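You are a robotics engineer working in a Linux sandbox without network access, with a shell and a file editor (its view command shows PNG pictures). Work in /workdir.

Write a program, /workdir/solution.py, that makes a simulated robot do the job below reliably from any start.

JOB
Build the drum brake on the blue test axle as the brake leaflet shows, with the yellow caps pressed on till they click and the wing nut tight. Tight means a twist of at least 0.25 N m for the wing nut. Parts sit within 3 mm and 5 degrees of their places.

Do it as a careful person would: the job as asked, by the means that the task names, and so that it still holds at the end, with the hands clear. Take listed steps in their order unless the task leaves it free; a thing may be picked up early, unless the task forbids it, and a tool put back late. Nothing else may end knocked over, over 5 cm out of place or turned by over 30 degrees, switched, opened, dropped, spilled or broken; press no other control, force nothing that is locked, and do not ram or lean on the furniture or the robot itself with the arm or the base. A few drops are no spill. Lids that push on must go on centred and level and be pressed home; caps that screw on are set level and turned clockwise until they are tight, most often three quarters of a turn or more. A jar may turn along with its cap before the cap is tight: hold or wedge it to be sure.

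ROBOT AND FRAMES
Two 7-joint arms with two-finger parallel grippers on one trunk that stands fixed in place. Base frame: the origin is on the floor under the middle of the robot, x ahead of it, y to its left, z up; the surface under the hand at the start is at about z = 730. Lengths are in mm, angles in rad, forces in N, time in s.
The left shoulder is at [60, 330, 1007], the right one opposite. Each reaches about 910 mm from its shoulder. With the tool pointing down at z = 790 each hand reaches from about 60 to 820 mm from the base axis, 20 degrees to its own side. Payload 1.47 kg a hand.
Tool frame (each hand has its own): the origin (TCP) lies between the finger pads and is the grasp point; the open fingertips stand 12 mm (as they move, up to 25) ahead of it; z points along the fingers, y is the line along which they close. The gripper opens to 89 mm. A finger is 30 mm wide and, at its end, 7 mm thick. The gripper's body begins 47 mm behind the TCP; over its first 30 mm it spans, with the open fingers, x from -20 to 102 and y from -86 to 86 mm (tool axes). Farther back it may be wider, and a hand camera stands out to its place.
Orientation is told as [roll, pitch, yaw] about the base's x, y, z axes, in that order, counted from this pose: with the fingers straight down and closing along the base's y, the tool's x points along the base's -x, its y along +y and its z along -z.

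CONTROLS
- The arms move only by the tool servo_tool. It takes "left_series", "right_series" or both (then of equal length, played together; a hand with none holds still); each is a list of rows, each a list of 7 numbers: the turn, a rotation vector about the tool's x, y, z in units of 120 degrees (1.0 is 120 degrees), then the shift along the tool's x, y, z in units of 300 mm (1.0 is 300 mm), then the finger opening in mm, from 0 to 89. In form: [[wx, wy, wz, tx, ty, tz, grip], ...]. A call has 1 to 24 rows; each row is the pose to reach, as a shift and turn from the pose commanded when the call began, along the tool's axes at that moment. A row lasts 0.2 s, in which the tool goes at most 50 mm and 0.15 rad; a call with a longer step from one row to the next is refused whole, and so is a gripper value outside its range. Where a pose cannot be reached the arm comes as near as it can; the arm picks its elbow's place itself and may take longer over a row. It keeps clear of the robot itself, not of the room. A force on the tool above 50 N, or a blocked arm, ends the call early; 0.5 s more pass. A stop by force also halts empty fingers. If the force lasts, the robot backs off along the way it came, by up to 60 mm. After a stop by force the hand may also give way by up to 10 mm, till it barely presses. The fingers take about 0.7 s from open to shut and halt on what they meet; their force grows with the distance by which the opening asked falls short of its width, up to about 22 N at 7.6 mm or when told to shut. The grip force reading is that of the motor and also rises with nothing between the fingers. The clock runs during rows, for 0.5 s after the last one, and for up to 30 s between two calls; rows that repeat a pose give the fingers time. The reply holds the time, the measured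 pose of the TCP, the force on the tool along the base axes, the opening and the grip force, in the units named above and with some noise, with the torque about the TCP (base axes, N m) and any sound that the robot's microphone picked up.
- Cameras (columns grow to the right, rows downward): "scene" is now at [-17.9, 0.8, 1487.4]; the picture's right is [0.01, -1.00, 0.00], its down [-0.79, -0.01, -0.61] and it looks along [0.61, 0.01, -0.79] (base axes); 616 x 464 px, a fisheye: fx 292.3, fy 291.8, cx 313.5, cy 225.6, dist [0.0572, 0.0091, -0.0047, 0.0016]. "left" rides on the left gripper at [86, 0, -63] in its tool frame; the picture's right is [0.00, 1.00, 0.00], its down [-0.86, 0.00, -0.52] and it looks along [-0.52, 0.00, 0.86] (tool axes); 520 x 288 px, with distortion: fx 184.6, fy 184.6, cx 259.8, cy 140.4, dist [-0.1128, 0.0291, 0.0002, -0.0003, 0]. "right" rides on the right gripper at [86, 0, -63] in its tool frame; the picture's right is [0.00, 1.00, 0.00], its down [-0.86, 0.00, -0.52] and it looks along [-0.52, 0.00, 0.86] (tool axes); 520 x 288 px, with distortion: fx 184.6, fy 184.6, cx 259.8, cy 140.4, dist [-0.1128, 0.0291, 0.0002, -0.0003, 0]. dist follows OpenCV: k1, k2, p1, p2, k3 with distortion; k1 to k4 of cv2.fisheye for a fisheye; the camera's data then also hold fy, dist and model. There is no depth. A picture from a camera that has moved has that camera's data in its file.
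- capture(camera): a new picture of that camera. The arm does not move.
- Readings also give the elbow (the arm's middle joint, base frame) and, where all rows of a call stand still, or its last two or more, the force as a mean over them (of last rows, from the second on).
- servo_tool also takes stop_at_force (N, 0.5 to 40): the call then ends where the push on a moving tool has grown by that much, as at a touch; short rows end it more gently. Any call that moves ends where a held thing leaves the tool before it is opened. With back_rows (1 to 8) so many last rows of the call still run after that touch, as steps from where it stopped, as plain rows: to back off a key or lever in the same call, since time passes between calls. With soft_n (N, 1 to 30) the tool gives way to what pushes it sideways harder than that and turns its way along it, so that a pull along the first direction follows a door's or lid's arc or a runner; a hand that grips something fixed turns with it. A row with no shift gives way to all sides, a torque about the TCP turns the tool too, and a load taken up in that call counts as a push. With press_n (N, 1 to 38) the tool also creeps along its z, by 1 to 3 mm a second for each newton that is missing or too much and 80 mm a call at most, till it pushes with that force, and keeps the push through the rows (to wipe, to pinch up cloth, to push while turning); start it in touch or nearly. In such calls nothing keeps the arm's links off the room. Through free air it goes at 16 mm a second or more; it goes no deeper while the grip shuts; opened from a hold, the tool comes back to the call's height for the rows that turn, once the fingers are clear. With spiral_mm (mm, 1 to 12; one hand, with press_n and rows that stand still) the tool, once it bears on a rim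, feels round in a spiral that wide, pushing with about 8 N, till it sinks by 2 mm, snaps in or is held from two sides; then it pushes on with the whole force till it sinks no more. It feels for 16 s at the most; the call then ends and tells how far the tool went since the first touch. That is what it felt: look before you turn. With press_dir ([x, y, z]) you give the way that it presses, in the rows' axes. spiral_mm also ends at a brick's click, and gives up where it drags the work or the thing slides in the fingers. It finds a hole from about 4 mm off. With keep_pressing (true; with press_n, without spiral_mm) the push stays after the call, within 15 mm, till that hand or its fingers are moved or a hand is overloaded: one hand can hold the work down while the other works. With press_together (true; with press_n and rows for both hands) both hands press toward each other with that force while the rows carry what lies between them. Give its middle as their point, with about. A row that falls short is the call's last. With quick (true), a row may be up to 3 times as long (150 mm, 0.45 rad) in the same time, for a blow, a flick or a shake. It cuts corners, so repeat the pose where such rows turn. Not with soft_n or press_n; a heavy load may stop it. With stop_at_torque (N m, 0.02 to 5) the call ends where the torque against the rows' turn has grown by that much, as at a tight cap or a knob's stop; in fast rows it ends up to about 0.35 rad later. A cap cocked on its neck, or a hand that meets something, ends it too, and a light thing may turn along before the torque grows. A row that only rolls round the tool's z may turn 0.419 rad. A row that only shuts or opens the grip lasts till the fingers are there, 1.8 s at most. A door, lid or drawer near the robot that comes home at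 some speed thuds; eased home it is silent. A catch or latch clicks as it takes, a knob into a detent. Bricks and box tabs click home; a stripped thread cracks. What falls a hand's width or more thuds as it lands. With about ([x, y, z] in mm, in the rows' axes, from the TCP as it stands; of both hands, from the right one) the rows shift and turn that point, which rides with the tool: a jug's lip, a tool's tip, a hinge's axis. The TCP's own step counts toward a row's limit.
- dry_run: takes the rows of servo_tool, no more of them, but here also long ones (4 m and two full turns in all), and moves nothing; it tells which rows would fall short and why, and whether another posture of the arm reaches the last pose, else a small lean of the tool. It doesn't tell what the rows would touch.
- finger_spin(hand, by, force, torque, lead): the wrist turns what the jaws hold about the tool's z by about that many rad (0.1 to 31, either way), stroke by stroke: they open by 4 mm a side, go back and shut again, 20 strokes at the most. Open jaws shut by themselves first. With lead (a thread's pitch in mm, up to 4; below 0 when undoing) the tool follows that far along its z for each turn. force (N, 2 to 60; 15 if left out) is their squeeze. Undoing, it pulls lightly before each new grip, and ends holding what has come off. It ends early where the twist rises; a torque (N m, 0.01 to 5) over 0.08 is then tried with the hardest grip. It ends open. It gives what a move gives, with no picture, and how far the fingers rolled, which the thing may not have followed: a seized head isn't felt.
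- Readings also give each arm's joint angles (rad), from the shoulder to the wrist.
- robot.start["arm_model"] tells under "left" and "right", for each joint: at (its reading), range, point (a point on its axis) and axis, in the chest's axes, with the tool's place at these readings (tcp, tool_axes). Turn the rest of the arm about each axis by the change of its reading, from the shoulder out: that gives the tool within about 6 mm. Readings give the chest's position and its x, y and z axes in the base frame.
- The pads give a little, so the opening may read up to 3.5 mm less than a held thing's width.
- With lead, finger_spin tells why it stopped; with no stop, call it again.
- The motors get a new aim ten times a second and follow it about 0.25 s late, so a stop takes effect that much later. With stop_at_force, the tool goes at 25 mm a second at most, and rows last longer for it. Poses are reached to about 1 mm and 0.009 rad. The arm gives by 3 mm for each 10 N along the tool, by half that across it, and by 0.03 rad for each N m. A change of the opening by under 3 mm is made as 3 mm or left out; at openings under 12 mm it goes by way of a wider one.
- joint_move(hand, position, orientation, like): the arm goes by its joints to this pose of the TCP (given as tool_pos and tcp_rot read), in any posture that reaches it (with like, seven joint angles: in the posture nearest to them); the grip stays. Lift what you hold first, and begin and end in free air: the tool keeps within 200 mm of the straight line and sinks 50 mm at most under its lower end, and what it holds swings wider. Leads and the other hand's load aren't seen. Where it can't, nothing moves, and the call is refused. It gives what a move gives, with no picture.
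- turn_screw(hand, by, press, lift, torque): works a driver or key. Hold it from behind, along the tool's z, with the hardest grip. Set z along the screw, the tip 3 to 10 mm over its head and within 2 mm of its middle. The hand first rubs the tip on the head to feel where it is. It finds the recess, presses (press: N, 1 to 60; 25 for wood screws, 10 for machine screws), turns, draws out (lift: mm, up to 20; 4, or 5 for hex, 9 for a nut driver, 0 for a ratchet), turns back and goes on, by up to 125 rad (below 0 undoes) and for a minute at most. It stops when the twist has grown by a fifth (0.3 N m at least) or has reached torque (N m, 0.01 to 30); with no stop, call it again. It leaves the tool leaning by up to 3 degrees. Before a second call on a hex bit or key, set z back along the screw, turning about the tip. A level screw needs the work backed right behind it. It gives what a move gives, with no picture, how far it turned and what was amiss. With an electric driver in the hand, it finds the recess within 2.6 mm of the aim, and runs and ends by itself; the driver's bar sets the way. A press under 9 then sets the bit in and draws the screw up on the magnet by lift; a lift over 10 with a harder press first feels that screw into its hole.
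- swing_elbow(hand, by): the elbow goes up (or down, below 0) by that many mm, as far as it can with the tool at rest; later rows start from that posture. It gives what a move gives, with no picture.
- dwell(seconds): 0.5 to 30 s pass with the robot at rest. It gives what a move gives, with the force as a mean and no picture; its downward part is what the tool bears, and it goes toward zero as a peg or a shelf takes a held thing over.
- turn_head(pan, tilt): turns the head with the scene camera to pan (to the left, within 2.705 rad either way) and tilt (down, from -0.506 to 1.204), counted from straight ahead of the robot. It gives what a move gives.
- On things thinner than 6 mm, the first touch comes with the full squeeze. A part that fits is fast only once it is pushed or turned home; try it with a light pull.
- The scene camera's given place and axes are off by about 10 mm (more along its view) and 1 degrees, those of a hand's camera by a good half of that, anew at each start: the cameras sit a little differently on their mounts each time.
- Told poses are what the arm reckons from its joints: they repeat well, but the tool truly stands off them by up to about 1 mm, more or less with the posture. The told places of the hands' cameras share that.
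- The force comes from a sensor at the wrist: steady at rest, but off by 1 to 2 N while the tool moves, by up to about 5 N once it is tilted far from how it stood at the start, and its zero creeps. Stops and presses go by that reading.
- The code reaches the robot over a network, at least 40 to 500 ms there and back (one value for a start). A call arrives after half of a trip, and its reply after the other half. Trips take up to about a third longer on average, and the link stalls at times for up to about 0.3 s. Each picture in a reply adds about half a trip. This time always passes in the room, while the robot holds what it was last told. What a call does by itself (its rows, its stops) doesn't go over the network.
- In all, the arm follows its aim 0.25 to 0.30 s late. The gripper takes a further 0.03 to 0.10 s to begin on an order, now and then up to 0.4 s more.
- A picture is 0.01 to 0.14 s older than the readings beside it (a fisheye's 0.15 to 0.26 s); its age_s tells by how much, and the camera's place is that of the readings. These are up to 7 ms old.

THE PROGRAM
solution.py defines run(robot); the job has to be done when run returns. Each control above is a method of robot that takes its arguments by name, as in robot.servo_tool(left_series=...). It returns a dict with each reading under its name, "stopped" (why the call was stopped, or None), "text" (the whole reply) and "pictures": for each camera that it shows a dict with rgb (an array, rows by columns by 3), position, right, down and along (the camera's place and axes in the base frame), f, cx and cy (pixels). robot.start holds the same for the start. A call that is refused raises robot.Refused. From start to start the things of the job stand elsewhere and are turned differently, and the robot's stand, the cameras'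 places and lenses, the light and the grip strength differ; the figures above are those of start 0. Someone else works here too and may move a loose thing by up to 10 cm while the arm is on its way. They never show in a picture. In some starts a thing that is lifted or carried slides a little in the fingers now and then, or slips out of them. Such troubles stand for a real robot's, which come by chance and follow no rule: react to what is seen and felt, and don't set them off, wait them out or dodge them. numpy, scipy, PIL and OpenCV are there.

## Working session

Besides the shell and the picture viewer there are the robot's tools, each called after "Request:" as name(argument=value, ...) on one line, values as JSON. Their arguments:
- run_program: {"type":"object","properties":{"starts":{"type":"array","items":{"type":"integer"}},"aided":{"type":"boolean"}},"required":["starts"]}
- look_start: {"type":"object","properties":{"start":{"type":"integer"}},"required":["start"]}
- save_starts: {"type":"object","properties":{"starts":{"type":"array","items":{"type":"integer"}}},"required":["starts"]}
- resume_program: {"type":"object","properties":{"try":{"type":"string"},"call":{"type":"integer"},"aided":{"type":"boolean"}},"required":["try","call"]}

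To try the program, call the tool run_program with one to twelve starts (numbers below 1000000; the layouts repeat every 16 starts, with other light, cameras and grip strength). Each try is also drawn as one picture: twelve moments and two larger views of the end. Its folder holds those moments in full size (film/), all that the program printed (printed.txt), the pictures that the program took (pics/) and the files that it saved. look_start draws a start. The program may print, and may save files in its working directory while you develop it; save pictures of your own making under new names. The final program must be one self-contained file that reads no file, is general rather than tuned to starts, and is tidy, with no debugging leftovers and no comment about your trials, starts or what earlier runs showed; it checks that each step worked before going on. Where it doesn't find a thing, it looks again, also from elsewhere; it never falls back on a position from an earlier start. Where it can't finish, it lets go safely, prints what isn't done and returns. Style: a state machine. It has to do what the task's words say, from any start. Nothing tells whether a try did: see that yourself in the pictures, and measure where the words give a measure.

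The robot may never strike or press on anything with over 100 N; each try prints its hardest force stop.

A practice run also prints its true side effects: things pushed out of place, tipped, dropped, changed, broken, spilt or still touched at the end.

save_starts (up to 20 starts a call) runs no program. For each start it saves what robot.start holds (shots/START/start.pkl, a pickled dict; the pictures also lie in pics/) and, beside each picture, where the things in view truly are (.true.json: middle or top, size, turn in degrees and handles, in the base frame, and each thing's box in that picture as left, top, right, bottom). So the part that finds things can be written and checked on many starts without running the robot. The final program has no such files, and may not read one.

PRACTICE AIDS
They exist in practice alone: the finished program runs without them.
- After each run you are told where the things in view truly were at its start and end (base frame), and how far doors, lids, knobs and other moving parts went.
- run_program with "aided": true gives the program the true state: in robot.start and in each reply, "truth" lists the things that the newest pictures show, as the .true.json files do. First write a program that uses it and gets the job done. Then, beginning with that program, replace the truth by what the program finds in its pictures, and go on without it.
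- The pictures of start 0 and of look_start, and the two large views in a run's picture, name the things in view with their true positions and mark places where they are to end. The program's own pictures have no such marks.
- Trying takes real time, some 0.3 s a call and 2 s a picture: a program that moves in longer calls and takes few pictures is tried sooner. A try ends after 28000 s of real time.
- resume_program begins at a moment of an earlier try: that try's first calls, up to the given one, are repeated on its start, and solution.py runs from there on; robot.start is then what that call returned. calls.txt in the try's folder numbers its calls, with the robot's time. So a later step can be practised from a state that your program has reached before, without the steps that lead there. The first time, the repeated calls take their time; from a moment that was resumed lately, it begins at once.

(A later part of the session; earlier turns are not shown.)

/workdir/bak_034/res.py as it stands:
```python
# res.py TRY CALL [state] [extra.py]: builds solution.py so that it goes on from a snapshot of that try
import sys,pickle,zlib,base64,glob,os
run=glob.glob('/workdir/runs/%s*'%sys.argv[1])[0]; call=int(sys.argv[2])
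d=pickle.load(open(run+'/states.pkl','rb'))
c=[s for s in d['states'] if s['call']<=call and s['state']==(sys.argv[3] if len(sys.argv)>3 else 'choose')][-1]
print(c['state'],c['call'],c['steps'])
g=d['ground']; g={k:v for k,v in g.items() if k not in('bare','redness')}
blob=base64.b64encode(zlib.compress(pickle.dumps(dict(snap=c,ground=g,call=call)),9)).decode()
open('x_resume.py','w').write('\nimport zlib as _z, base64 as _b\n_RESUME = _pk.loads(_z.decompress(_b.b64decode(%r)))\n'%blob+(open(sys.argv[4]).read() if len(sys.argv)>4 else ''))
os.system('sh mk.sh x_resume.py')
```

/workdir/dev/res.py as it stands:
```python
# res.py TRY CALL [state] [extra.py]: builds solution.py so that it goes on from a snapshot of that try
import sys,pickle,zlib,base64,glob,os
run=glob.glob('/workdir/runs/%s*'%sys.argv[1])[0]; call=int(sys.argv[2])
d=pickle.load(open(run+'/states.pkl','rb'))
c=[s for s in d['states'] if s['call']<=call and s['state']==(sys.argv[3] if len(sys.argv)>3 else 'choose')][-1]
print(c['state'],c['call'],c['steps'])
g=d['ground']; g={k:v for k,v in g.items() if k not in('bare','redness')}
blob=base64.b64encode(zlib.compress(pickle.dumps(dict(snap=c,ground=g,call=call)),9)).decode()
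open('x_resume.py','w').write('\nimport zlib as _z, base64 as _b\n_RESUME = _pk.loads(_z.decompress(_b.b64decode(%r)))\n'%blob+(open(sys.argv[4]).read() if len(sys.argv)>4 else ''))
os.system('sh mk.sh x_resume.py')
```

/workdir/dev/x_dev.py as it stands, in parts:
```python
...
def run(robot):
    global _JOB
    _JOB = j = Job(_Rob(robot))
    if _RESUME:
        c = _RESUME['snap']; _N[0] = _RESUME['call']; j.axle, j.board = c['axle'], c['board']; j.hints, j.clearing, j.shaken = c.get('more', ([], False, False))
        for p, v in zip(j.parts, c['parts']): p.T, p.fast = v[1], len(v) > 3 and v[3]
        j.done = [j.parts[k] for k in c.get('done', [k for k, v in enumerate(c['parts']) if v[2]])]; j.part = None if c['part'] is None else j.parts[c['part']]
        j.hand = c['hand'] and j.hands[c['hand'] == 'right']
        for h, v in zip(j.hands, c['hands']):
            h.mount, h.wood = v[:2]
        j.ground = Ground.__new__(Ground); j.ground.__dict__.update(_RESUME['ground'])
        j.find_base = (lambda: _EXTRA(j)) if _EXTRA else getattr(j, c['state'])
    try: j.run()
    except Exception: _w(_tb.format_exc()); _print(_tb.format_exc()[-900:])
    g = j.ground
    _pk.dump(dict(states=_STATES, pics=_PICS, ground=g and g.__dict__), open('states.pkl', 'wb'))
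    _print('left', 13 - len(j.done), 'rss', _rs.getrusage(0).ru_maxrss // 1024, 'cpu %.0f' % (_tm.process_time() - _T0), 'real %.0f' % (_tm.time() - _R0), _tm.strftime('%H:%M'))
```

```bash
cd /workdir/dev && sed -i "s/^    if _RESUME:$/    if _RESUME and robot.start['t'] > 5:/" x_dev.py && python3 res.py 036_start324 602 inspect
```

```text
inspect 602 8
```

Request:
resume_program(try="036_start324", call=602)

```text
start 324: the program ran to its end; ended at 1770 s after 482 calls; force stops 0; side effects: none; picture: runs/038_start324/film.png
truly, at the start (base frame, mm): backing plate middle [447.0, 206.0, 749.0], turned 129.0 degrees; brake cam middle [725.0, -264.0, 762.0], turned 96.0 degrees; leading shoe middle [440.0, -258.0, 741.0], turned 1.0 degrees; trailing shoe middle [475.0, -110.0, 741.0], turned -117.0 degrees; return spring middle [732.0, 74.0, 735.0], turned -2.0 degrees; return spring middle [641.0, -286.0, 745.0], turned -26.0 degrees; link plate middle [660.0, -210.0, 749.0], turned -90.0 degrees; axle sleeve middle [780.0, -295.0, 744.0], turned 173.0 degrees; brake drum middle [682.0, 245.0, 756.0], turned -118.0 degrees; axle washer middle [660.0, -147.0, 749.0], turned -90.0 degrees; pin cap middle [535.0, -370.0, 736.0], turned -33.0 degrees; pin cap middle [519.0, -250.0, 736.0], turned 124.0 degrees; wing nut middle [866.0, -242.0, 742.0], turned -71.0 degrees
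truly, at the end (base frame, mm): backing plate middle [506.0, 285.0, 749.0], turned -60.0 degrees; leading shoe middle [484.0, -142.0, 741.0], turned -89.0 degrees; trailing shoe middle [550.0, 156.0, 741.0], turned -90.0 degrees; return spring middle [479.0, 56.0, 736.0], turned -78.0 degrees; return spring middle [520.0, 304.0, 740.0], turned -82.0 degrees; link plate middle [660.0, -210.0, 749.0], turned -90.0 degrees; axle sleeve middle [780.0, -295.0, 744.0], turned 173.0 degrees; brake drum middle [682.0, 245.0, 756.0], turned -118.0 degrees; axle washer middle [660.0, -147.0, 749.0], turned -90.0 degrees; pin cap middle [535.0, -370.0, 736.0], turned -33.0 degrees; pin cap middle [519.0, -250.0, 736.0], turned 124.0 degrees; wing nut middle [866.0, -242.0, 742.0], turned -71.0 degrees; red tape gun middle [593.0, 442.0, 759.0], turned 5.0 degrees; brown carton right top flap middle [655.0, 635.0, 734.0], turned to -0.0 degrees (shut 90.0, open 0.0); brake leaflet middle [930.0, 42.0, 863.0], turned -86.0 degrees; brown carton back top flap middle [659.0, 670.0, 741.0], turned to 0.0 degrees (shut 90.0, open 0.0)
truly, parts that move: brown carton right bottom flap turns from 90 (shut) to 0 (open) degrees: -0 at the start, -0 to -0 on the way, -0 at the end; brown carton back bottom flap turns from 90 (shut) to 0 (open) degrees: 0 at the start, 0 to 0 on the way, 0 at the end; brown carton right wall turns from 90 (shut) to 0 (open) degrees: 2 at the start, 2 to 2 on the way, 2 at the end; brown carton right top flap turns from 90 (shut) to 0 (open) degrees: -0 at the start, -0 to -0 on the way, -0 at the end; brown carton back wall turns from 90 (shut) to 0 (open) degrees: 178 at the start, 178 to 178 on the way, 178 at the end; light switch rocker turns from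 -7 (shut) to 7 (open) degrees: 7 at the start, 7 to 7 on the way, 7 at the end; brown carton back top flap turns from 90 (shut) to 0 (open) degrees: 0 at the start, 0 to 0 on the way, 0 at the end
taking back: spring
taking back: trailing shoe
taking back: leading shoe
taking back: cam
taking back: plate
the plate slipped out
Traceback (most recent call last):
  File "solution.py", line 2562, in run
    try: j.run()
         ~~~~~^^
  File "solution.py", line 1680, in run
    state = state()
  File "solution.py", line 2539, in g
    out = f(s)
  File "solution.py", line 1954, in search
    self.board = find_board(self.ground, pictures, self.things()[:1])
                 ~~~~~~~~~~^^^^^^^^^^^^^^^^^^^^^^^^^^^^^^^^^^^^^^^^^^
  File "solution.py", line 876, in find_board
    contrast = np.nan_to_num(mean_over((beyond < 0) & (beyond > -30)) - mean_over((beyond > 0) & (beyond < 30)))
                             ~~~~~~~~~^^^^^^^^^^^^^^^^^^^^^^^^^^^^^^^
  File "solution.py", line 870, in mean_over
    for layer in (ground.redness, ground.bare))
                  ^^^^^^^^^^^^^^
AttributeError: 'Ground' object has no attribute 'redness'

left 13 rss 228 cpu 164 real 1402 16:13
```

Request:
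run_program(starts=[322,333,326,332,340,342,343])

```text
start 322: the program ran to its end; ended at 2055 s after 1400 calls; force stops 0; side effects: none; picture: runs/039_start322/film.png
truly, at the start (base frame, mm): backing plate middle [279.0, 188.0, 749.0], turned 80.0 degrees; brake cam middle [192.0, -69.0, 752.0], turned -92.0 degrees; leading shoe middle [271.0, -321.0, 741.0], turned 145.0 degrees; trailing shoe middle [266.0, 9.0, 741.0], turned -169.0 degrees; return spring middle [260.0, -167.0, 735.0], turned 159.0 degrees; return spring middle [274.0, -89.0, 735.0], turned -156.0 degrees; link plate middle [478.0, -214.0, 749.0], turned -88.0 degrees; axle sleeve middle [406.0, -234.0, 754.0], turned 132.0 degrees; brake drum middle [495.0, 194.0, 756.0], turned -23.0 degrees; axle washer middle [476.0, -151.0, 749.0], turned -88.0 degrees; pin cap middle [416.0, -380.0, 736.0], turned -132.0 degrees; pin cap middle [434.0, -29.0, 744.0], turned -93.0 degrees; wing nut middle [360.0, -320.0, 742.0], turned -123.0 degrees; brake leaflet middle [719.0, -73.0, 863.0], turned -87.0 degrees; brake parts board middle [478.0, -239.0, 747.0], turned -88.0 degrees
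truly, at the end (base frame, mm): backing plate middle [410.0, -11.0, 779.0], turned -89.0 degrees; brake cam middle [368.0, -1.0, 767.0], turned -89.0 degrees; leading shoe middle [410.0, -29.0, 776.0], turned -90.0 degrees; trailing shoe middle [410.0, 30.0, 776.0], turned -89.0 degrees; return spring middle [431.0, 1.0, 780.0], turned 91.0 degrees; return spring middle [388.0, 1.0, 780.0], turned -89.0 degrees; link plate middle [451.0, 1.0, 788.0], turned -89.0 degrees; brake drum middle [409.0, 0.0, 796.0], turned -18.0 degrees; axle washer middle [410.0, 0.0, 823.0], turned -74.0 degrees; pin cap middle [451.0, 14.0, 796.0], turned -100.0 degrees; pin cap middle [452.0, -12.0, 796.0], turned -95.0 degrees; wing nut middle [410.0, 0.0, 837.0], turned 108.0 degrees; red tape gun middle [393.0, 442.0, 759.0], turned 5.0 degrees; brown carton back bottom flap middle [281.0, 670.0, 741.0], turned to 0.0 degrees (shut 90.0, open 0.0); brown carton back wall middle [370.0, 670.0, 741.0], turned to 178.0 degrees (shut 90.0, open 0.0); brake parts board middle [478.0, -239.0, 747.0], turned -88.0 degrees
truly, parts that move: brown carton back bottom flap turns from 90 (shut) to 0 (open) degrees: 0 at the start, 0 to 0 on the way, 0 at the end; brown carton back wall turns from 90 (shut) to 0 (open) degrees: 178 at the start, 178 to 178 on the way, 178 at the end; brown carton right wall turns from 90 (shut) to 0 (open) degrees: 2 at the start, 2 to 2 on the way, 2 at the end; brown carton right bottom flap turns from 90 (shut) to 0 (open) degrees: -0 at the start, -0 to -0 on the way, -0 at the end; brown carton right top flap turns from 90 (shut) to 0 (open) degrees: -0 at the start, -0 to -0 on the way, -0 at the end; brown carton back top flap turns from 90 (shut) to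 0 (open) degrees: 0 at the start, 0 to 0 on the way, 0 at the end
drop_on: the spring has shifted in the fingers
pick: the fingers stopped at 33.6 mm
pick: the fingers stopped at 29.3 mm
wing nut tightened to 0.56 N m
left 0 rss 656 cpu 214 real 1981 16:48

start 333: the program ran to its end; ended at 2124 s after 1184 calls; force stops 0; side effects: none; picture: runs/039_start333/film.png
truly, at the start (base frame, mm): backing plate middle [364.0, 216.0, 749.0], turned 51.0 degrees; brake cam middle [482.0, -289.0, 762.0], turned -92.0 degrees; leading shoe middle [346.0, -290.0, 741.0], turned 80.0 degrees; trailing shoe middle [315.0, -18.0, 741.0], turned -26.0 degrees; return spring middle [583.0, -311.0, 745.0], turned 49.0 degrees; return spring middle [609.0, -226.0, 740.0], turned 119.0 degrees; link plate middle [510.0, -210.0, 749.0], turned -90.0 degrees; axle sleeve middle [422.0, -359.0, 744.0], turned 63.0 degrees; brake drum middle [562.0, 150.0, 756.0], turned 95.0 degrees; axle washer middle [510.0, -147.0, 749.0], turned -90.0 degrees; pin cap middle [472.0, -242.0, 746.0], turned 2.0 degrees; pin cap middle [464.0, -50.0, 744.0], turned 112.0 degrees; wing nut middle [335.0, -159.0, 742.0], turned -100.0 degrees; brake parts board middle [510.0, -235.0, 747.0], turned -90.0 degrees; brake leaflet middle [752.0, -31.0, 863.0], turned -91.0 degrees; red tape gun middle [443.0, 442.0, 759.0], turned 5.0 degrees
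truly, at the end (base frame, mm): backing plate middle [459.0, -11.0, 779.0], turned -90.0 degrees; brake cam middle [417.0, 1.0, 767.0], turned -90.0 degrees; leading shoe middle [460.0, -29.0, 776.0], turned -90.0 degrees; trailing shoe middle [461.0, 29.0, 776.0], turned -90.0 degrees; return spring middle [438.0, 0.0, 780.0], turned 90.0 degrees; link plate middle [501.0, 0.0, 788.0], turned -90.0 degrees; axle sleeve middle [460.0, 0.0, 790.0], turned 108.0 degrees; brake drum middle [460.0, 0.0, 796.0], turned 54.0 degrees; axle washer middle [460.0, 0.0, 823.0], turned -75.0 degrees; pin cap middle [501.0, 13.0, 796.0], turned 31.0 degrees; pin cap middle [501.0, -13.0, 796.0], turned 114.0 degrees; wing nut middle [460.0, 0.0, 837.0], turned 107.0 degrees; red tape gun middle [443.0, 442.0, 759.0], turned 5.0 degrees; brown carton back bottom flap middle [331.0, 670.0, 741.0], turned to 0.0 degrees (shut 90.0, open 0.0); brown carton right wall middle [420.0, 635.0, 734.0], turned to 2.0 degrees (shut 90.0, open 0.0); brown carton back wall middle [420.0, 670.0, 741.0], turned to 178.0 degrees (shut 90.0, open 0.0)
truly, parts that move: brown carton right bottom flap turns from 90 (shut) to 0 (open) degrees: -0 at the start, -0 to -0 on the way, -0 at the end; brown carton back bottom flap turns from 90 (shut) to 0 (open) degrees: 0 at the start, 0 to 0 on the way, 0 at the end; brown carton back wall turns from 90 (shut) to 0 (open) degrees: 178 at the start, 178 to 178 on the way, 178 at the end; brown carton right wall turns from 90 (shut) to 0 (open) degrees: 2 at the start, 2 to 2 on the way, 2 at the end; brown carton right top flap turns from 90 (shut) to 0 (open) degrees: -0 at the start, -0 to -0 on the way, -0 at the end; brown carton back top flap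 turns from 90 (shut) to 0 (open) degrees: 0 at the start, 0 to 0 on the way, 0 at the end
the spring slipped out
the spring slipped out
wing nut tightened to 0.51 N m
left 0 rss 514 cpu 179 real 1946 16:47

start 326: the program ran to its end; ended at 1890 s after 1414 calls; force stops 0; side effects: none; picture: runs/039_start326/film.png
truly, at the start (base frame, mm): backing plate middle [324.0, 310.0, 749.0], turned 101.0 degrees; brake cam middle [487.0, 168.0, 760.0], turned 99.0 degrees; leading shoe middle [332.0, -160.0, 741.0], turned 82.0 degrees; trailing shoe middle [326.0, -63.0, 741.0], turned 60.0 degrees; return spring middle [391.0, 107.0, 740.0], turned 174.0 degrees; return spring middle [315.0, 58.0, 735.0], turned -107.0 degrees; link plate middle [522.0, -51.0, 749.0], turned -91.0 degrees; axle sleeve middle [505.0, 266.0, 744.0], turned 35.0 degrees; brake drum middle [524.0, 368.0, 756.0], turned -179.0 degrees; axle washer middle [524.0, 12.0, 749.0], turned -91.0 degrees; pin cap middle [578.0, -95.0, 746.0], turned -82.0 degrees; pin cap middle [455.0, -214.0, 736.0], turned 4.0 degrees; wing nut middle [473.0, 103.0, 750.0], turned -99.0 degrees; brake parts board middle [522.0, -76.0, 747.0], turned -91.0 degrees
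truly, at the end (base frame, mm): backing plate middle [460.0, 139.0, 779.0], turned -89.0 degrees; brake cam middle [418.0, 149.0, 767.0], turned 91.0 degrees; leading shoe middle [461.0, 121.0, 776.0], turned -90.0 degrees; trailing shoe middle [460.0, 179.0, 776.0], turned -89.0 degrees; return spring middle [438.0, 150.0, 780.0], turned -89.0 degrees; return spring middle [481.0, 151.0, 780.0], turned -90.0 degrees; link plate middle [501.0, 150.0, 788.0], turned -89.0 degrees; brake drum middle [459.0, 150.0, 796.0], turned 126.0 degrees; axle washer middle [460.0, 150.0, 823.0], turned -76.0 degrees; pin cap middle [502.0, 138.0, 796.0], turned -64.0 degrees; pin cap middle [501.0, 164.0, 796.0], turned 34.0 degrees; wing nut middle [460.0, 150.0, 837.0], turned -144.0 degrees; red tape gun middle [443.0, 592.0, 759.0], turned 5.0 degrees
truly, parts that move: brown carton back bottom flap turns from 90 (shut) to 0 (open) degrees: 0 at the start, 0 to 0 on the way, 0 at the end; brown carton back wall turns from 90 (shut) to 0 (open) degrees: 178 at the start, 178 to 178 on the way, 178 at the end; brown carton right bottom flap turns from 90 (shut) to 0 (open) degrees: -0 at the start, -0 to -0 on the way, -0 at the end; brown carton right wall turns from 90 (shut) to 0 (open) degrees: 2 at the start, 2 to 2 on the way, 2 at the end; brown carton right top flap turns from 90 (shut) to 0 (open) degrees: -0 at the start, -0 to -0 on the way, -0 at the end; light switch rocker turns from -7 (shut) to 7 (open) degrees: 7 at the start, 7 to 7 on the way, 7 at the end; brown carton back top flap turns from 90 (shut) to 0 (open) degrees: 0 at the start, 0 to 0 on the way, 0 at the end
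drop_on: the spring has shifted in the fingers
drop_on: the spring has shifted in the fingers
drop_on: the spring has shifted in the fingers
pick: the fingers stopped at 0.0 mm
wing nut tightened to 0.49 N m
left 0 rss 775 cpu 221 real 1836 16:46

start 332: the program ran to its end; ended at 2367 s after 1389 calls; force stops 0; side effects: none; picture: runs/039_start332/film.png
truly, at the start (base frame, mm): backing plate middle [433.0, 225.0, 749.0], turned -107.0 degrees; brake cam middle [721.0, 27.0, 752.0], turned 93.0 degrees; leading shoe middle [452.0, -343.0, 741.0], turned -131.0 degrees; trailing shoe middle [471.0, -204.0, 741.0], turned 29.0 degrees; return spring middle [429.0, -67.0, 735.0], turned -130.0 degrees; return spring middle [549.0, -196.0, 745.0], turned 102.0 degrees; link plate middle [630.0, -196.0, 749.0], turned -85.0 degrees; axle sleeve middle [397.0, 17.0, 744.0], turned -64.0 degrees; brake drum middle [609.0, 170.0, 756.0], turned 86.0 degrees; axle washer middle [624.0, -134.0, 749.0], turned -85.0 degrees; pin cap middle [563.0, -374.0, 736.0], turned 45.0 degrees; pin cap middle [666.0, -24.0, 736.0], turned 115.0 degrees; wing nut middle [573.0, -47.0, 750.0], turned -57.0 degrees; brake parts board middle [632.0, -221.0, 747.0], turned -85.0 degrees
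truly, at the end (base frame, mm): backing plate middle [560.0, -10.0, 779.0], turned -90.0 degrees; brake cam middle [518.0, 1.0, 767.0], turned 89.0 degrees; leading shoe middle [561.0, -29.0, 776.0], turned -91.0 degrees; trailing shoe middle [561.0, 30.0, 776.0], turned -90.0 degrees; return spring middle [538.0, 1.0, 780.0], turned -90.0 degrees; return spring middle [581.0, 1.0, 780.0], turned 90.0 degrees; link plate middle [601.0, 0.0, 788.0], turned -90.0 degrees; axle sleeve middle [560.0, 1.0, 790.0], turned -78.0 degrees; brake drum middle [560.0, 1.0, 796.0], turned 54.0 degrees; axle washer middle [560.0, 1.0, 823.0], turned -69.0 degrees; pin cap middle [602.0, 13.0, 796.0], turned 75.0 degrees; pin cap middle [602.0, -13.0, 796.0], turned 115.0 degrees; wing nut middle [560.0, 0.0, 837.0], turned 36.0 degrees; red tape gun middle [543.0, 442.0, 759.0], turned 5.0 degrees; brown carton back bottom flap middle [431.0, 670.0, 741.0], turned to 0.0 degrees (shut 90.0, open 0.0); brown carton back wall middle [520.0, 670.0, 741.0], turned to 178.0 degrees (shut 90.0, open 0.0)
truly, parts that move: brown carton right bottom flap turns from 90 (shut) to 0 (open) degrees: -0 at the start, -0 to -0 on the way, -0 at the end; brown carton back bottom flap turns from 90 (shut) to 0 (open) degrees: 0 at the start, 0 to 0 on the way, 0 at the end; brown carton back wall turns from 90 (shut) to 0 (open) degrees: 178 at the start, 178 to 178 on the way, 178 at the end; brown carton right wall turns from 90 (shut) to 0 (open) degrees: 2 at the start, 2 to 2 on the way, 2 at the end; brown carton right top flap turns from 90 (shut) to 0 (open) degrees: -0 at the start, -0 to -0 on the way, -0 at the end; brown carton back top flap turns from 90 (shut) to 0 (open) degrees: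 0 at the start, 0 to 0 on the way, 0 at the end
wing nut tightened to 0.55 N m
left 0 rss 686 cpu 239 real 2035 16:49

start 340: the program ran to its end; ended at 2420 s after 1520 calls; force stops 0; side effects: none; picture: runs/039_start340/film.png
truly, at the start (base frame, mm): backing plate middle [447.0, 206.0, 749.0], turned 129.0 degrees; brake cam middle [725.0, -264.0, 762.0], turned 96.0 degrees; leading shoe middle [440.0, -258.0, 741.0], turned 1.0 degrees; trailing shoe middle [475.0, -110.0, 741.0], turned -117.0 degrees; return spring middle [732.0, 74.0, 735.0], turned -2.0 degrees; return spring middle [641.0, -286.0, 745.0], turned -26.0 degrees; link plate middle [660.0, -210.0, 749.0], turned -90.0 degrees; axle sleeve middle [780.0, -295.0, 744.0], turned 173.0 degrees; brake drum middle [682.0, 245.0, 756.0], turned -118.0 degrees; axle washer middle [660.0, -147.0, 749.0], turned -90.0 degrees; pin cap middle [535.0, -370.0, 736.0], turned -33.0 degrees; pin cap middle [519.0, -250.0, 736.0], turned 124.0 degrees; wing nut middle [866.0, -242.0, 742.0], turned -71.0 degrees; brake parts board middle [660.0, -235.0, 747.0], turned -90.0 degrees
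truly, at the end (base frame, mm): backing plate middle [610.0, -11.0, 779.0], turned -90.0 degrees; brake cam middle [568.0, 0.0, 767.0], turned 90.0 degrees; leading shoe middle [610.0, -29.0, 776.0], turned -90.0 degrees; trailing shoe middle [610.0, 29.0, 776.0], turned -90.0 degrees; return spring middle [588.0, 0.0, 780.0], turned -90.0 degrees; link plate middle [651.0, 0.0, 788.0], turned -90.0 degrees; axle sleeve middle [610.0, 0.0, 790.0], turned -154.0 degrees; brake drum middle [611.0, 0.0, 796.0], turned -162.0 degrees; axle washer middle [610.0, 0.0, 823.0], turned -73.0 degrees; pin cap middle [652.0, 13.0, 796.0], turned -3.0 degrees; pin cap middle [651.0, -13.0, 796.0], turned 137.0 degrees; wing nut middle [610.0, 0.0, 837.0], turned 94.0 degrees; brown carton back bottom flap middle [481.0, 670.0, 741.0], turned to 0.0 degrees (shut 90.0, open 0.0); red tape gun middle [593.0, 442.0, 759.0], turned 5.0 degrees
truly, parts that move: brown carton right bottom flap turns from 90 (shut) to 0 (open) degrees: -0 at the start, -0 to -0 on the way, -0 at the end; brown carton back bottom flap turns from 90 (shut) to 0 (open) degrees: 0 at the start, 0 to 0 on the way, 0 at the end; brown carton right wall turns from 90 (shut) to 0 (open) degrees: 2 at the start, 2 to 2 on the way, 2 at the end; brown carton back wall turns from 90 (shut) to 0 (open) degrees: 178 at the start, 178 to 178 on the way, 178 at the end; brown carton right top flap turns from 90 (shut) to 0 (open) degrees: -0 at the start, -0 to -0 on the way, -0 at the end; light switch rocker turns from -7 (shut) to 7 (open) degrees: 7 at the start, 7 to 7 on the way, 7 at the end; brown carton back top flap turns from 90 (shut) to 0 (open) degrees: 0 at the start, 0 to 0 on the way, 0 at the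 end
taking back: trailing shoe
extract: the part is caught
the trailing shoe slipped out
pick: the fingers met something
pick: the fingers met something
wing nut tightened to 0.51 N m
left 0 rss 513 cpu 357 real 2222 16:52

start 342: the program ran to its end; ended at 1770 s after 1327 calls; force stops 0; side effects: none; picture: runs/039_start342/film.png
truly, at the start (base frame, mm): backing plate middle [324.0, 310.0, 749.0], turned 101.0 degrees; brake cam middle [487.0, 168.0, 760.0], turned 99.0 degrees; leading shoe middle [332.0, -160.0, 741.0], turned 82.0 degrees; trailing shoe middle [326.0, -63.0, 741.0], turned 60.0 degrees; return spring middle [391.0, 107.0, 740.0], turned 174.0 degrees; return spring middle [315.0, 58.0, 735.0], turned -107.0 degrees; link plate middle [522.0, -51.0, 749.0], turned -91.0 degrees; axle sleeve middle [505.0, 266.0, 744.0], turned 35.0 degrees; brake drum middle [524.0, 368.0, 756.0], turned -179.0 degrees; axle washer middle [524.0, 12.0, 749.0], turned -91.0 degrees; pin cap middle [578.0, -95.0, 746.0], turned -82.0 degrees; pin cap middle [455.0, -214.0, 736.0], turned 4.0 degrees; wing nut middle [473.0, 103.0, 750.0], turned -99.0 degrees; brake parts board middle [522.0, -76.0, 747.0], turned -91.0 degrees
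truly, at the end (base frame, mm): backing plate middle [460.0, 139.0, 779.0], turned -89.0 degrees; brake cam middle [418.0, 149.0, 767.0], turned 90.0 degrees; leading shoe middle [461.0, 121.0, 776.0], turned -89.0 degrees; trailing shoe middle [460.0, 179.0, 776.0], turned -89.0 degrees; return spring middle [439.0, 149.0, 780.0], turned -89.0 degrees; return spring middle [481.0, 150.0, 780.0], turned -90.0 degrees; link plate middle [501.0, 151.0, 788.0], turned -89.0 degrees; brake drum middle [460.0, 150.0, 796.0], turned 126.0 degrees; axle washer middle [460.0, 151.0, 823.0], turned -75.0 degrees; pin cap middle [502.0, 138.0, 796.0], turned -66.0 degrees; pin cap middle [501.0, 164.0, 796.0], turned 34.0 degrees; wing nut middle [460.0, 150.0, 837.0], turned -146.0 degrees; red tape gun middle [443.0, 592.0, 759.0], turned 5.0 degrees
truly, parts that move: brown carton back bottom flap turns from 90 (shut) to 0 (open) degrees: 0 at the start, 0 to 0 on the way, 0 at the end; brown carton back wall turns from 90 (shut) to 0 (open) degrees: 178 at the start, 178 to 178 on the way, 178 at the end; brown carton right bottom flap turns from 90 (shut) to 0 (open) degrees: -0 at the start, -0 to -0 on the way, -0 at the end; brown carton right wall turns from 90 (shut) to 0 (open) degrees: 2 at the start, 2 to 2 on the way, 2 at the end; brown carton right top flap turns from 90 (shut) to 0 (open) degrees: -0 at the start, -0 to -0 on the way, -0 at the end; light switch rocker turns from -7 (shut) to 7 (open) degrees: 7 at the start, 7 to 7 on the way, 7 at the end
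the plate slipped out
the leading shoe slipped out
the nut slipped out
wing nut tightened to 0.62 N m
left 0 rss 611 cpu 195 real 1659 16:43

start 343: the program ran to its end; ended at 1875 s after 1333 calls; force stops 0; side effects: none; picture: runs/039_start343/film.png
truly, at the start (base frame, mm): backing plate middle [393.0, 234.0, 749.0], turned 82.0 degrees; brake cam middle [595.0, -6.0, 752.0], turned 117.0 degrees; leading shoe middle [365.0, -276.0, 741.0], turned -12.0 degrees; trailing shoe middle [372.0, 8.0, 741.0], turned -165.0 degrees; return spring middle [467.0, -24.0, 743.0], turned 169.0 degrees; return spring middle [451.0, -116.0, 735.0], turned 177.0 degrees; link plate middle [560.0, -210.0, 749.0], turned -90.0 degrees; axle sleeve middle [390.0, -362.0, 744.0], turned -117.0 degrees; brake drum middle [603.0, 227.0, 756.0], turned 64.0 degrees; axle washer middle [560.0, -147.0, 749.0], turned -90.0 degrees; pin cap middle [596.0, -236.0, 746.0], turned 11.0 degrees; pin cap middle [740.0, -251.0, 736.0], turned 116.0 degrees; wing nut middle [811.0, -285.0, 742.0], turned -150.0 degrees; brake leaflet middle [830.0, 50.0, 863.0], turned -95.0 degrees; brake parts board middle [560.0, -235.0, 747.0], turned -90.0 degrees; red tape gun middle [493.0, 442.0, 759.0], turned 5.0 degrees
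truly, at the end (base frame, mm): backing plate middle [509.0, -11.0, 779.0], turned -90.0 degrees; brake cam middle [468.0, 0.0, 767.0], turned 91.0 degrees; leading shoe middle [510.0, -29.0, 776.0], turned -90.0 degrees; trailing shoe middle [510.0, 29.0, 776.0], turned -90.0 degrees; return spring middle [488.0, 0.0, 780.0], turned 89.0 degrees; return spring middle [531.0, -1.0, 780.0], turned 90.0 degrees; link plate middle [551.0, 0.0, 788.0], turned -90.0 degrees; axle sleeve middle [510.0, 0.0, 790.0], turned -71.0 degrees; brake drum middle [511.0, 0.0, 796.0], turned 54.0 degrees; axle washer middle [510.0, 0.0, 823.0], turned -76.0 degrees; pin cap middle [551.0, -13.0, 796.0], turned 39.0 degrees; pin cap middle [552.0, 13.0, 796.0], turned 144.0 degrees; wing nut middle [510.0, 0.0, 837.0], turned -69.0 degrees; red tape gun middle [493.0, 442.0, 759.0], turned 5.0 degrees; brown carton back bottom flap middle [381.0, 670.0, 741.0], turned to 0.0 degrees (shut 90.0, open 0.0); brown carton back wall middle [470.0, 670.0, 741.0], turned to 178.0 degrees (shut 90.0, open 0.0)
truly, parts that move: brown carton back bottom flap turns from 90 (shut) to 0 (open) degrees: 0 at the start, 0 to 0 on the way, 0 at the end; brown carton right wall turns from 90 (shut) to 0 (open) degrees: 2 at the start, 2 to 2 on the way, 2 at the end; brown carton right bottom flap turns from 90 (shut) to 0 (open) degrees: -0 at the start, -0 to -0 on the way, -0 at the end; brown carton back wall turns from 90 (shut) to 0 (open) degrees: 178 at the start, 178 to 178 on the way, 178 at the end; brown carton back top flap turns from 90 (shut) to 0 (open) degrees: 0 at the start, 0 to 0 on the way, 0 at the end; brown carton right top flap turns from 90 (shut) to 0 (open) degrees: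 -0 at the start, -0 to -0 on the way, -0 at the end
drop_on: the spring has shifted in the fingers
drop_on: the spring has shifted in the fingers
wing nut tightened to 0.52 N m
left 0 rss 532 cpu 174 real 1685 16:44
```

```bash
cd /workdir/dev; ls -la; wc -l p*.py
```

```text
total 2004
drwxr-xr-x  4 agent agent    4096 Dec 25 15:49 .
drwxr-xr-x 11 agent agent    4096 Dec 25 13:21 ..
-rw-r--r--  1 agent agent     361 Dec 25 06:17 P0.json
-rw-r--r--  1 agent agent     914 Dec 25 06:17 P1.json
-rw-r--r--  1 agent agent    1803 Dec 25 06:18 P2.json
-rw-r--r--  1 agent agent    1908 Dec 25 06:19 P3.json
-rw-r--r--  1 agent agent    2867 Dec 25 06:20 P4.json
-rw-r--r--  1 agent agent    5605 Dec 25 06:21 P5.json
-rw-r--r--  1 agent agent    4502 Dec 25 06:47 arm0.py
drwxr-xr-x  2 agent agent    4096 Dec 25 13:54 bak_035
drwxr-xr-x  2 agent agent    4096 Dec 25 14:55 bak_036
-rw-r--r--  1 agent agent    2073 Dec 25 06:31 base.py
-rw-r--r--  1 agent agent    1713 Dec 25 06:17 c1.py
-rw-r--r--  1 agent agent    1355 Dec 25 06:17 c2.py
-rw-r--r--  1 agent agent    1510 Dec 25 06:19 c3.py
-rw-r--r--  1 agent agent    1616 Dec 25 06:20 c4.py
-rw-r--r--  1 agent agent    2985 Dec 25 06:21 c5.py
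-rw-r--r--  1 agent agent     899 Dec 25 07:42 cache_020_start128.pkl
-rw-r--r--  1 agent agent     899 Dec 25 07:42 cache_020_start129.pkl
-rw-r--r--  1 agent agent     899 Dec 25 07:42 cache_020_start130.pkl
-rw-r--r--  1 agent agent     899 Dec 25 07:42 cache_020_start131.pkl
-rw-r--r--  1 agent agent     899 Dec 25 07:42 cache_020_start132.pkl
-rw-r--r--  1 agent agent     899 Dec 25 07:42 cache_020_start133.pkl
-rw-r--r--  1 agent agent     899 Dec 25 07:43 cache_020_start134.pkl
-rw-r--r--  1 agent agent     899 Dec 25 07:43 cache_020_start135.pkl
-rw-r--r--  1 agent agent    1075 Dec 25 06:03 cam.py
-rw-r--r--  1 agent agent     770 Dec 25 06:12 crop.py
-rw-r--r--  1 agent agent    5551 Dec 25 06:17 devfit.py
-rw-r--r--  1 agent agent    4392 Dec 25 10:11 dv.py
-rw-r--r--  1 agent agent    4340 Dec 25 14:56 e1.py
-rw-r--r--  1 agent agent    2011 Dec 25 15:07 e2.py
-rw-r--r--  1 agent agent    1032 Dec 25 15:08 e3.py
-rw-r--r--  1 agent agent    2349 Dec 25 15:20 e4.py
-rw-r--r--  1 agent agent    1432 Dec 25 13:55 e40.py
-rw-r--r--  1 agent agent     360 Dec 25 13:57 e41.py
-rw-r--r--  1 agent agent     964 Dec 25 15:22 e5.py
-rw-r--r--  1 agent agent    2333 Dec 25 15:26 e6.py
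-rw-r--r--  1 agent agent    1352 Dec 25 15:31 e7.py
-rw-r--r--  1 agent agent     162 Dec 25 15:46 e8.py
-rw-r--r--  1 agent agent    4155 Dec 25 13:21 e_a.py
-rw-r--r--  1 agent agent    7904 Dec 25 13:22 e_b.py
-rw-r--r--  1 agent agent     227 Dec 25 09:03 ed.py
-rw-r--r--  1 agent agent     668 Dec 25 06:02 ex1.py
-rw-r--r--  1 agent agent    1893 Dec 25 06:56 ex10.py
-rw-r--r--  1 agent agent     633 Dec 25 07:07 ex11.py
-rw-r--r--  1 agent agent     701 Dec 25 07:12 ex12.py
-rw-r--r--  1 agent agent     738 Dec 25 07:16 ex13.py
-rw-r--r--  1 agent agent    1413 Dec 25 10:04 ex14.py
-rw-r--r--  1 agent agent     113 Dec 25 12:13 ex15.py
-rw-r--r--  1 agent agent     685 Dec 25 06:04 ex2.py
-rw-r--r--  1 agent agent    1172 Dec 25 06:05 ex3.py
-rw-r--r--  1 agent agent    1638 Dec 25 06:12 ex4.py
-rw-r--r--  1 agent agent    1091 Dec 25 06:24 ex5.py
-rw-r--r--  1 agent agent    1207 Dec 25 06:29 ex6.py
-rw-r--r--  1 agent agent    2362 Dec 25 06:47 ex7.py
-rw-r--r--  1 agent agent     565 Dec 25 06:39 ex8.py
-rw-r--r--  1 agent agent     812 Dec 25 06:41 ex9.py
-rw-r--r--  1 agent agent     543 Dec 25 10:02 gm.py
-rw-r--r--  1 agent agent    2036 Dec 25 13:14 kin.py
-rw-r--r--  1 agent agent     105 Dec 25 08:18 mk.sh
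-rw-r--r--  1 agent agent     572 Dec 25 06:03 mont.py
-rw-r--r--  1 agent agent   13012 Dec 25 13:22 p10_geom.py
-rw-r--r--  1 agent agent    9362 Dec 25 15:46 p20_parts.py
-rw-r--r--  1 agent agent   11913 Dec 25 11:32 p30_camera.py
-rw-r--r--  1 agent agent    3555 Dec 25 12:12 p35_base.py
-rw-r--r--  1 agent agent   19731 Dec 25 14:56 p40_find.py
-rw-r--r--  1 agent agent   15715 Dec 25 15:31 p50_hand.py
-rw-r--r--  1 agent agent   10929 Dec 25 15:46 p60_plan.py
-rw-r--r--  1 agent agent   42873 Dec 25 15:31 p70_job.py
-rw-r--r--  1 agent agent     796 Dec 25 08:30 res.py
-rw-r--r--  1 agent agent     685 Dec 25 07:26 t1.py
-rw-r--r--  1 agent agent    1965 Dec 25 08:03 t10.py
-rw-r--r--  1 agent agent     429 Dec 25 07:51 t11.py
-rw-r--r--  1 agent agent    1717 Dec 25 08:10 t12.py
-rw-r--r--  1 agent agent     711 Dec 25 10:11 t13.py
-rw-r--r--  1 agent agent    1509 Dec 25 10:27 t14.py
-rw-r--r--  1 agent agent    1667 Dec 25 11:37 t15.py
-rw-r--r--  1 agent agent     872 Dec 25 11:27 t16.py
-rw-r--r--  1 agent agent     666 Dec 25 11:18 t17.py
-rw-r--r--  1 agent agent    1157 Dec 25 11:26 t18.py
-rw-r--r--  1 agent agent     855 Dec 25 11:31 t19.py
-rw-r--r--  1 agent agent    1182 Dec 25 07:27 t2.py
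-rw-r--r--  1 agent agent     576 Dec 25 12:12 t20.py
-rw-r--r--  1 agent agent    1664 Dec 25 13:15 t21.py
-rw-r--r--  1 agent agent     290 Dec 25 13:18 t22.py
-rw-r--r--  1 agent agent     411 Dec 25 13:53 t23.py
-rw-r--r--  1 agent agent     705 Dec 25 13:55 t24.py
-rw-r--r--  1 agent agent     462 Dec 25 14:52 t25.py
-rw-r--r--  1 agent agent     577 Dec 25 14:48 t26.py
-rw-r--r--  1 agent agent     997 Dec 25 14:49 t27.py
-rw-r--r--  1 agent agent    1015 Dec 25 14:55 t28.py
-rw-r--r--  1 agent agent     452 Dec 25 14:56 t29.py
-rw-r--r--  1 agent agent     542 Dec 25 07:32 t3.py
-rw-r--r--  1 agent agent     361 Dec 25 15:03 t30.py
-rw-r--r--  1 agent agent     996 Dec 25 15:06 t31.py
-rw-r--r--  1 agent agent     496 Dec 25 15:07 t32.py
-rw-r--r--  1 agent agent     616 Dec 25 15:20 t33.py
-rw-r--r--  1 agent agent    1171 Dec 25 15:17 t34.py
-rw-r--r--  1 agent agent     986 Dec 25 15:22 t35.py
-rw-r--r--  1 agent agent     448 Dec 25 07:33 t4.py
-rw-r--r--  1 agent agent    1218 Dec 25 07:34 t5.py
-rw-r--r--  1 agent agent     642 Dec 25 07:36 t6.py
-rw-r--r--  1 agent agent     693 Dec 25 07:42 t7.py
-rw-r--r--  1 agent agent    1652 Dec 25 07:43 t8.py
-rw-r--r--  1 agent agent    1045 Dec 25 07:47 t9.py
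-rw-r--r--  1 agent agent 1222255 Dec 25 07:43 tones.pkl
-rw-r--r--  1 agent agent     292 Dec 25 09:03 tr.sh
-rw-r--r--  1 agent agent    6761 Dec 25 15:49 x_dev.py
-rw-r--r--  1 agent agent    2261 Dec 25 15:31 x_flip.py
-rw-r--r--  1 agent agent  231842 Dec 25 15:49 x_resume.py
-rw-r--r--  1 agent agent    1754 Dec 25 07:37 x_survey.py
   319 p10_geom.py
   162 p20_parts.py
   251 p30_camera.py
    66 p35_base.py
   330 p40_find.py
   316 p50_hand.py
   193 p60_plan.py
   836 p70_job.py
  2473 total
```

```bash
cd /workdir/dev; for k in 322 326 343 333 332 340 342; do echo "== $k"; grep -h "check eyes\|shifted" /workdir/runs/039_start$k/printed.txt | cut -c1-200; done
```

```text
== 322
drop_on: the spring has shifted in the fingers
== 326
drop_on: the spring has shifted in the fingers
drop_on: the spring has shifted in the fingers
drop_on: the spring has shifted in the fingers
== 343
drop_on: the spring has shifted in the fingers
drop_on: the spring has shifted in the fingers
== 333
== 332
== 340
== 342
```

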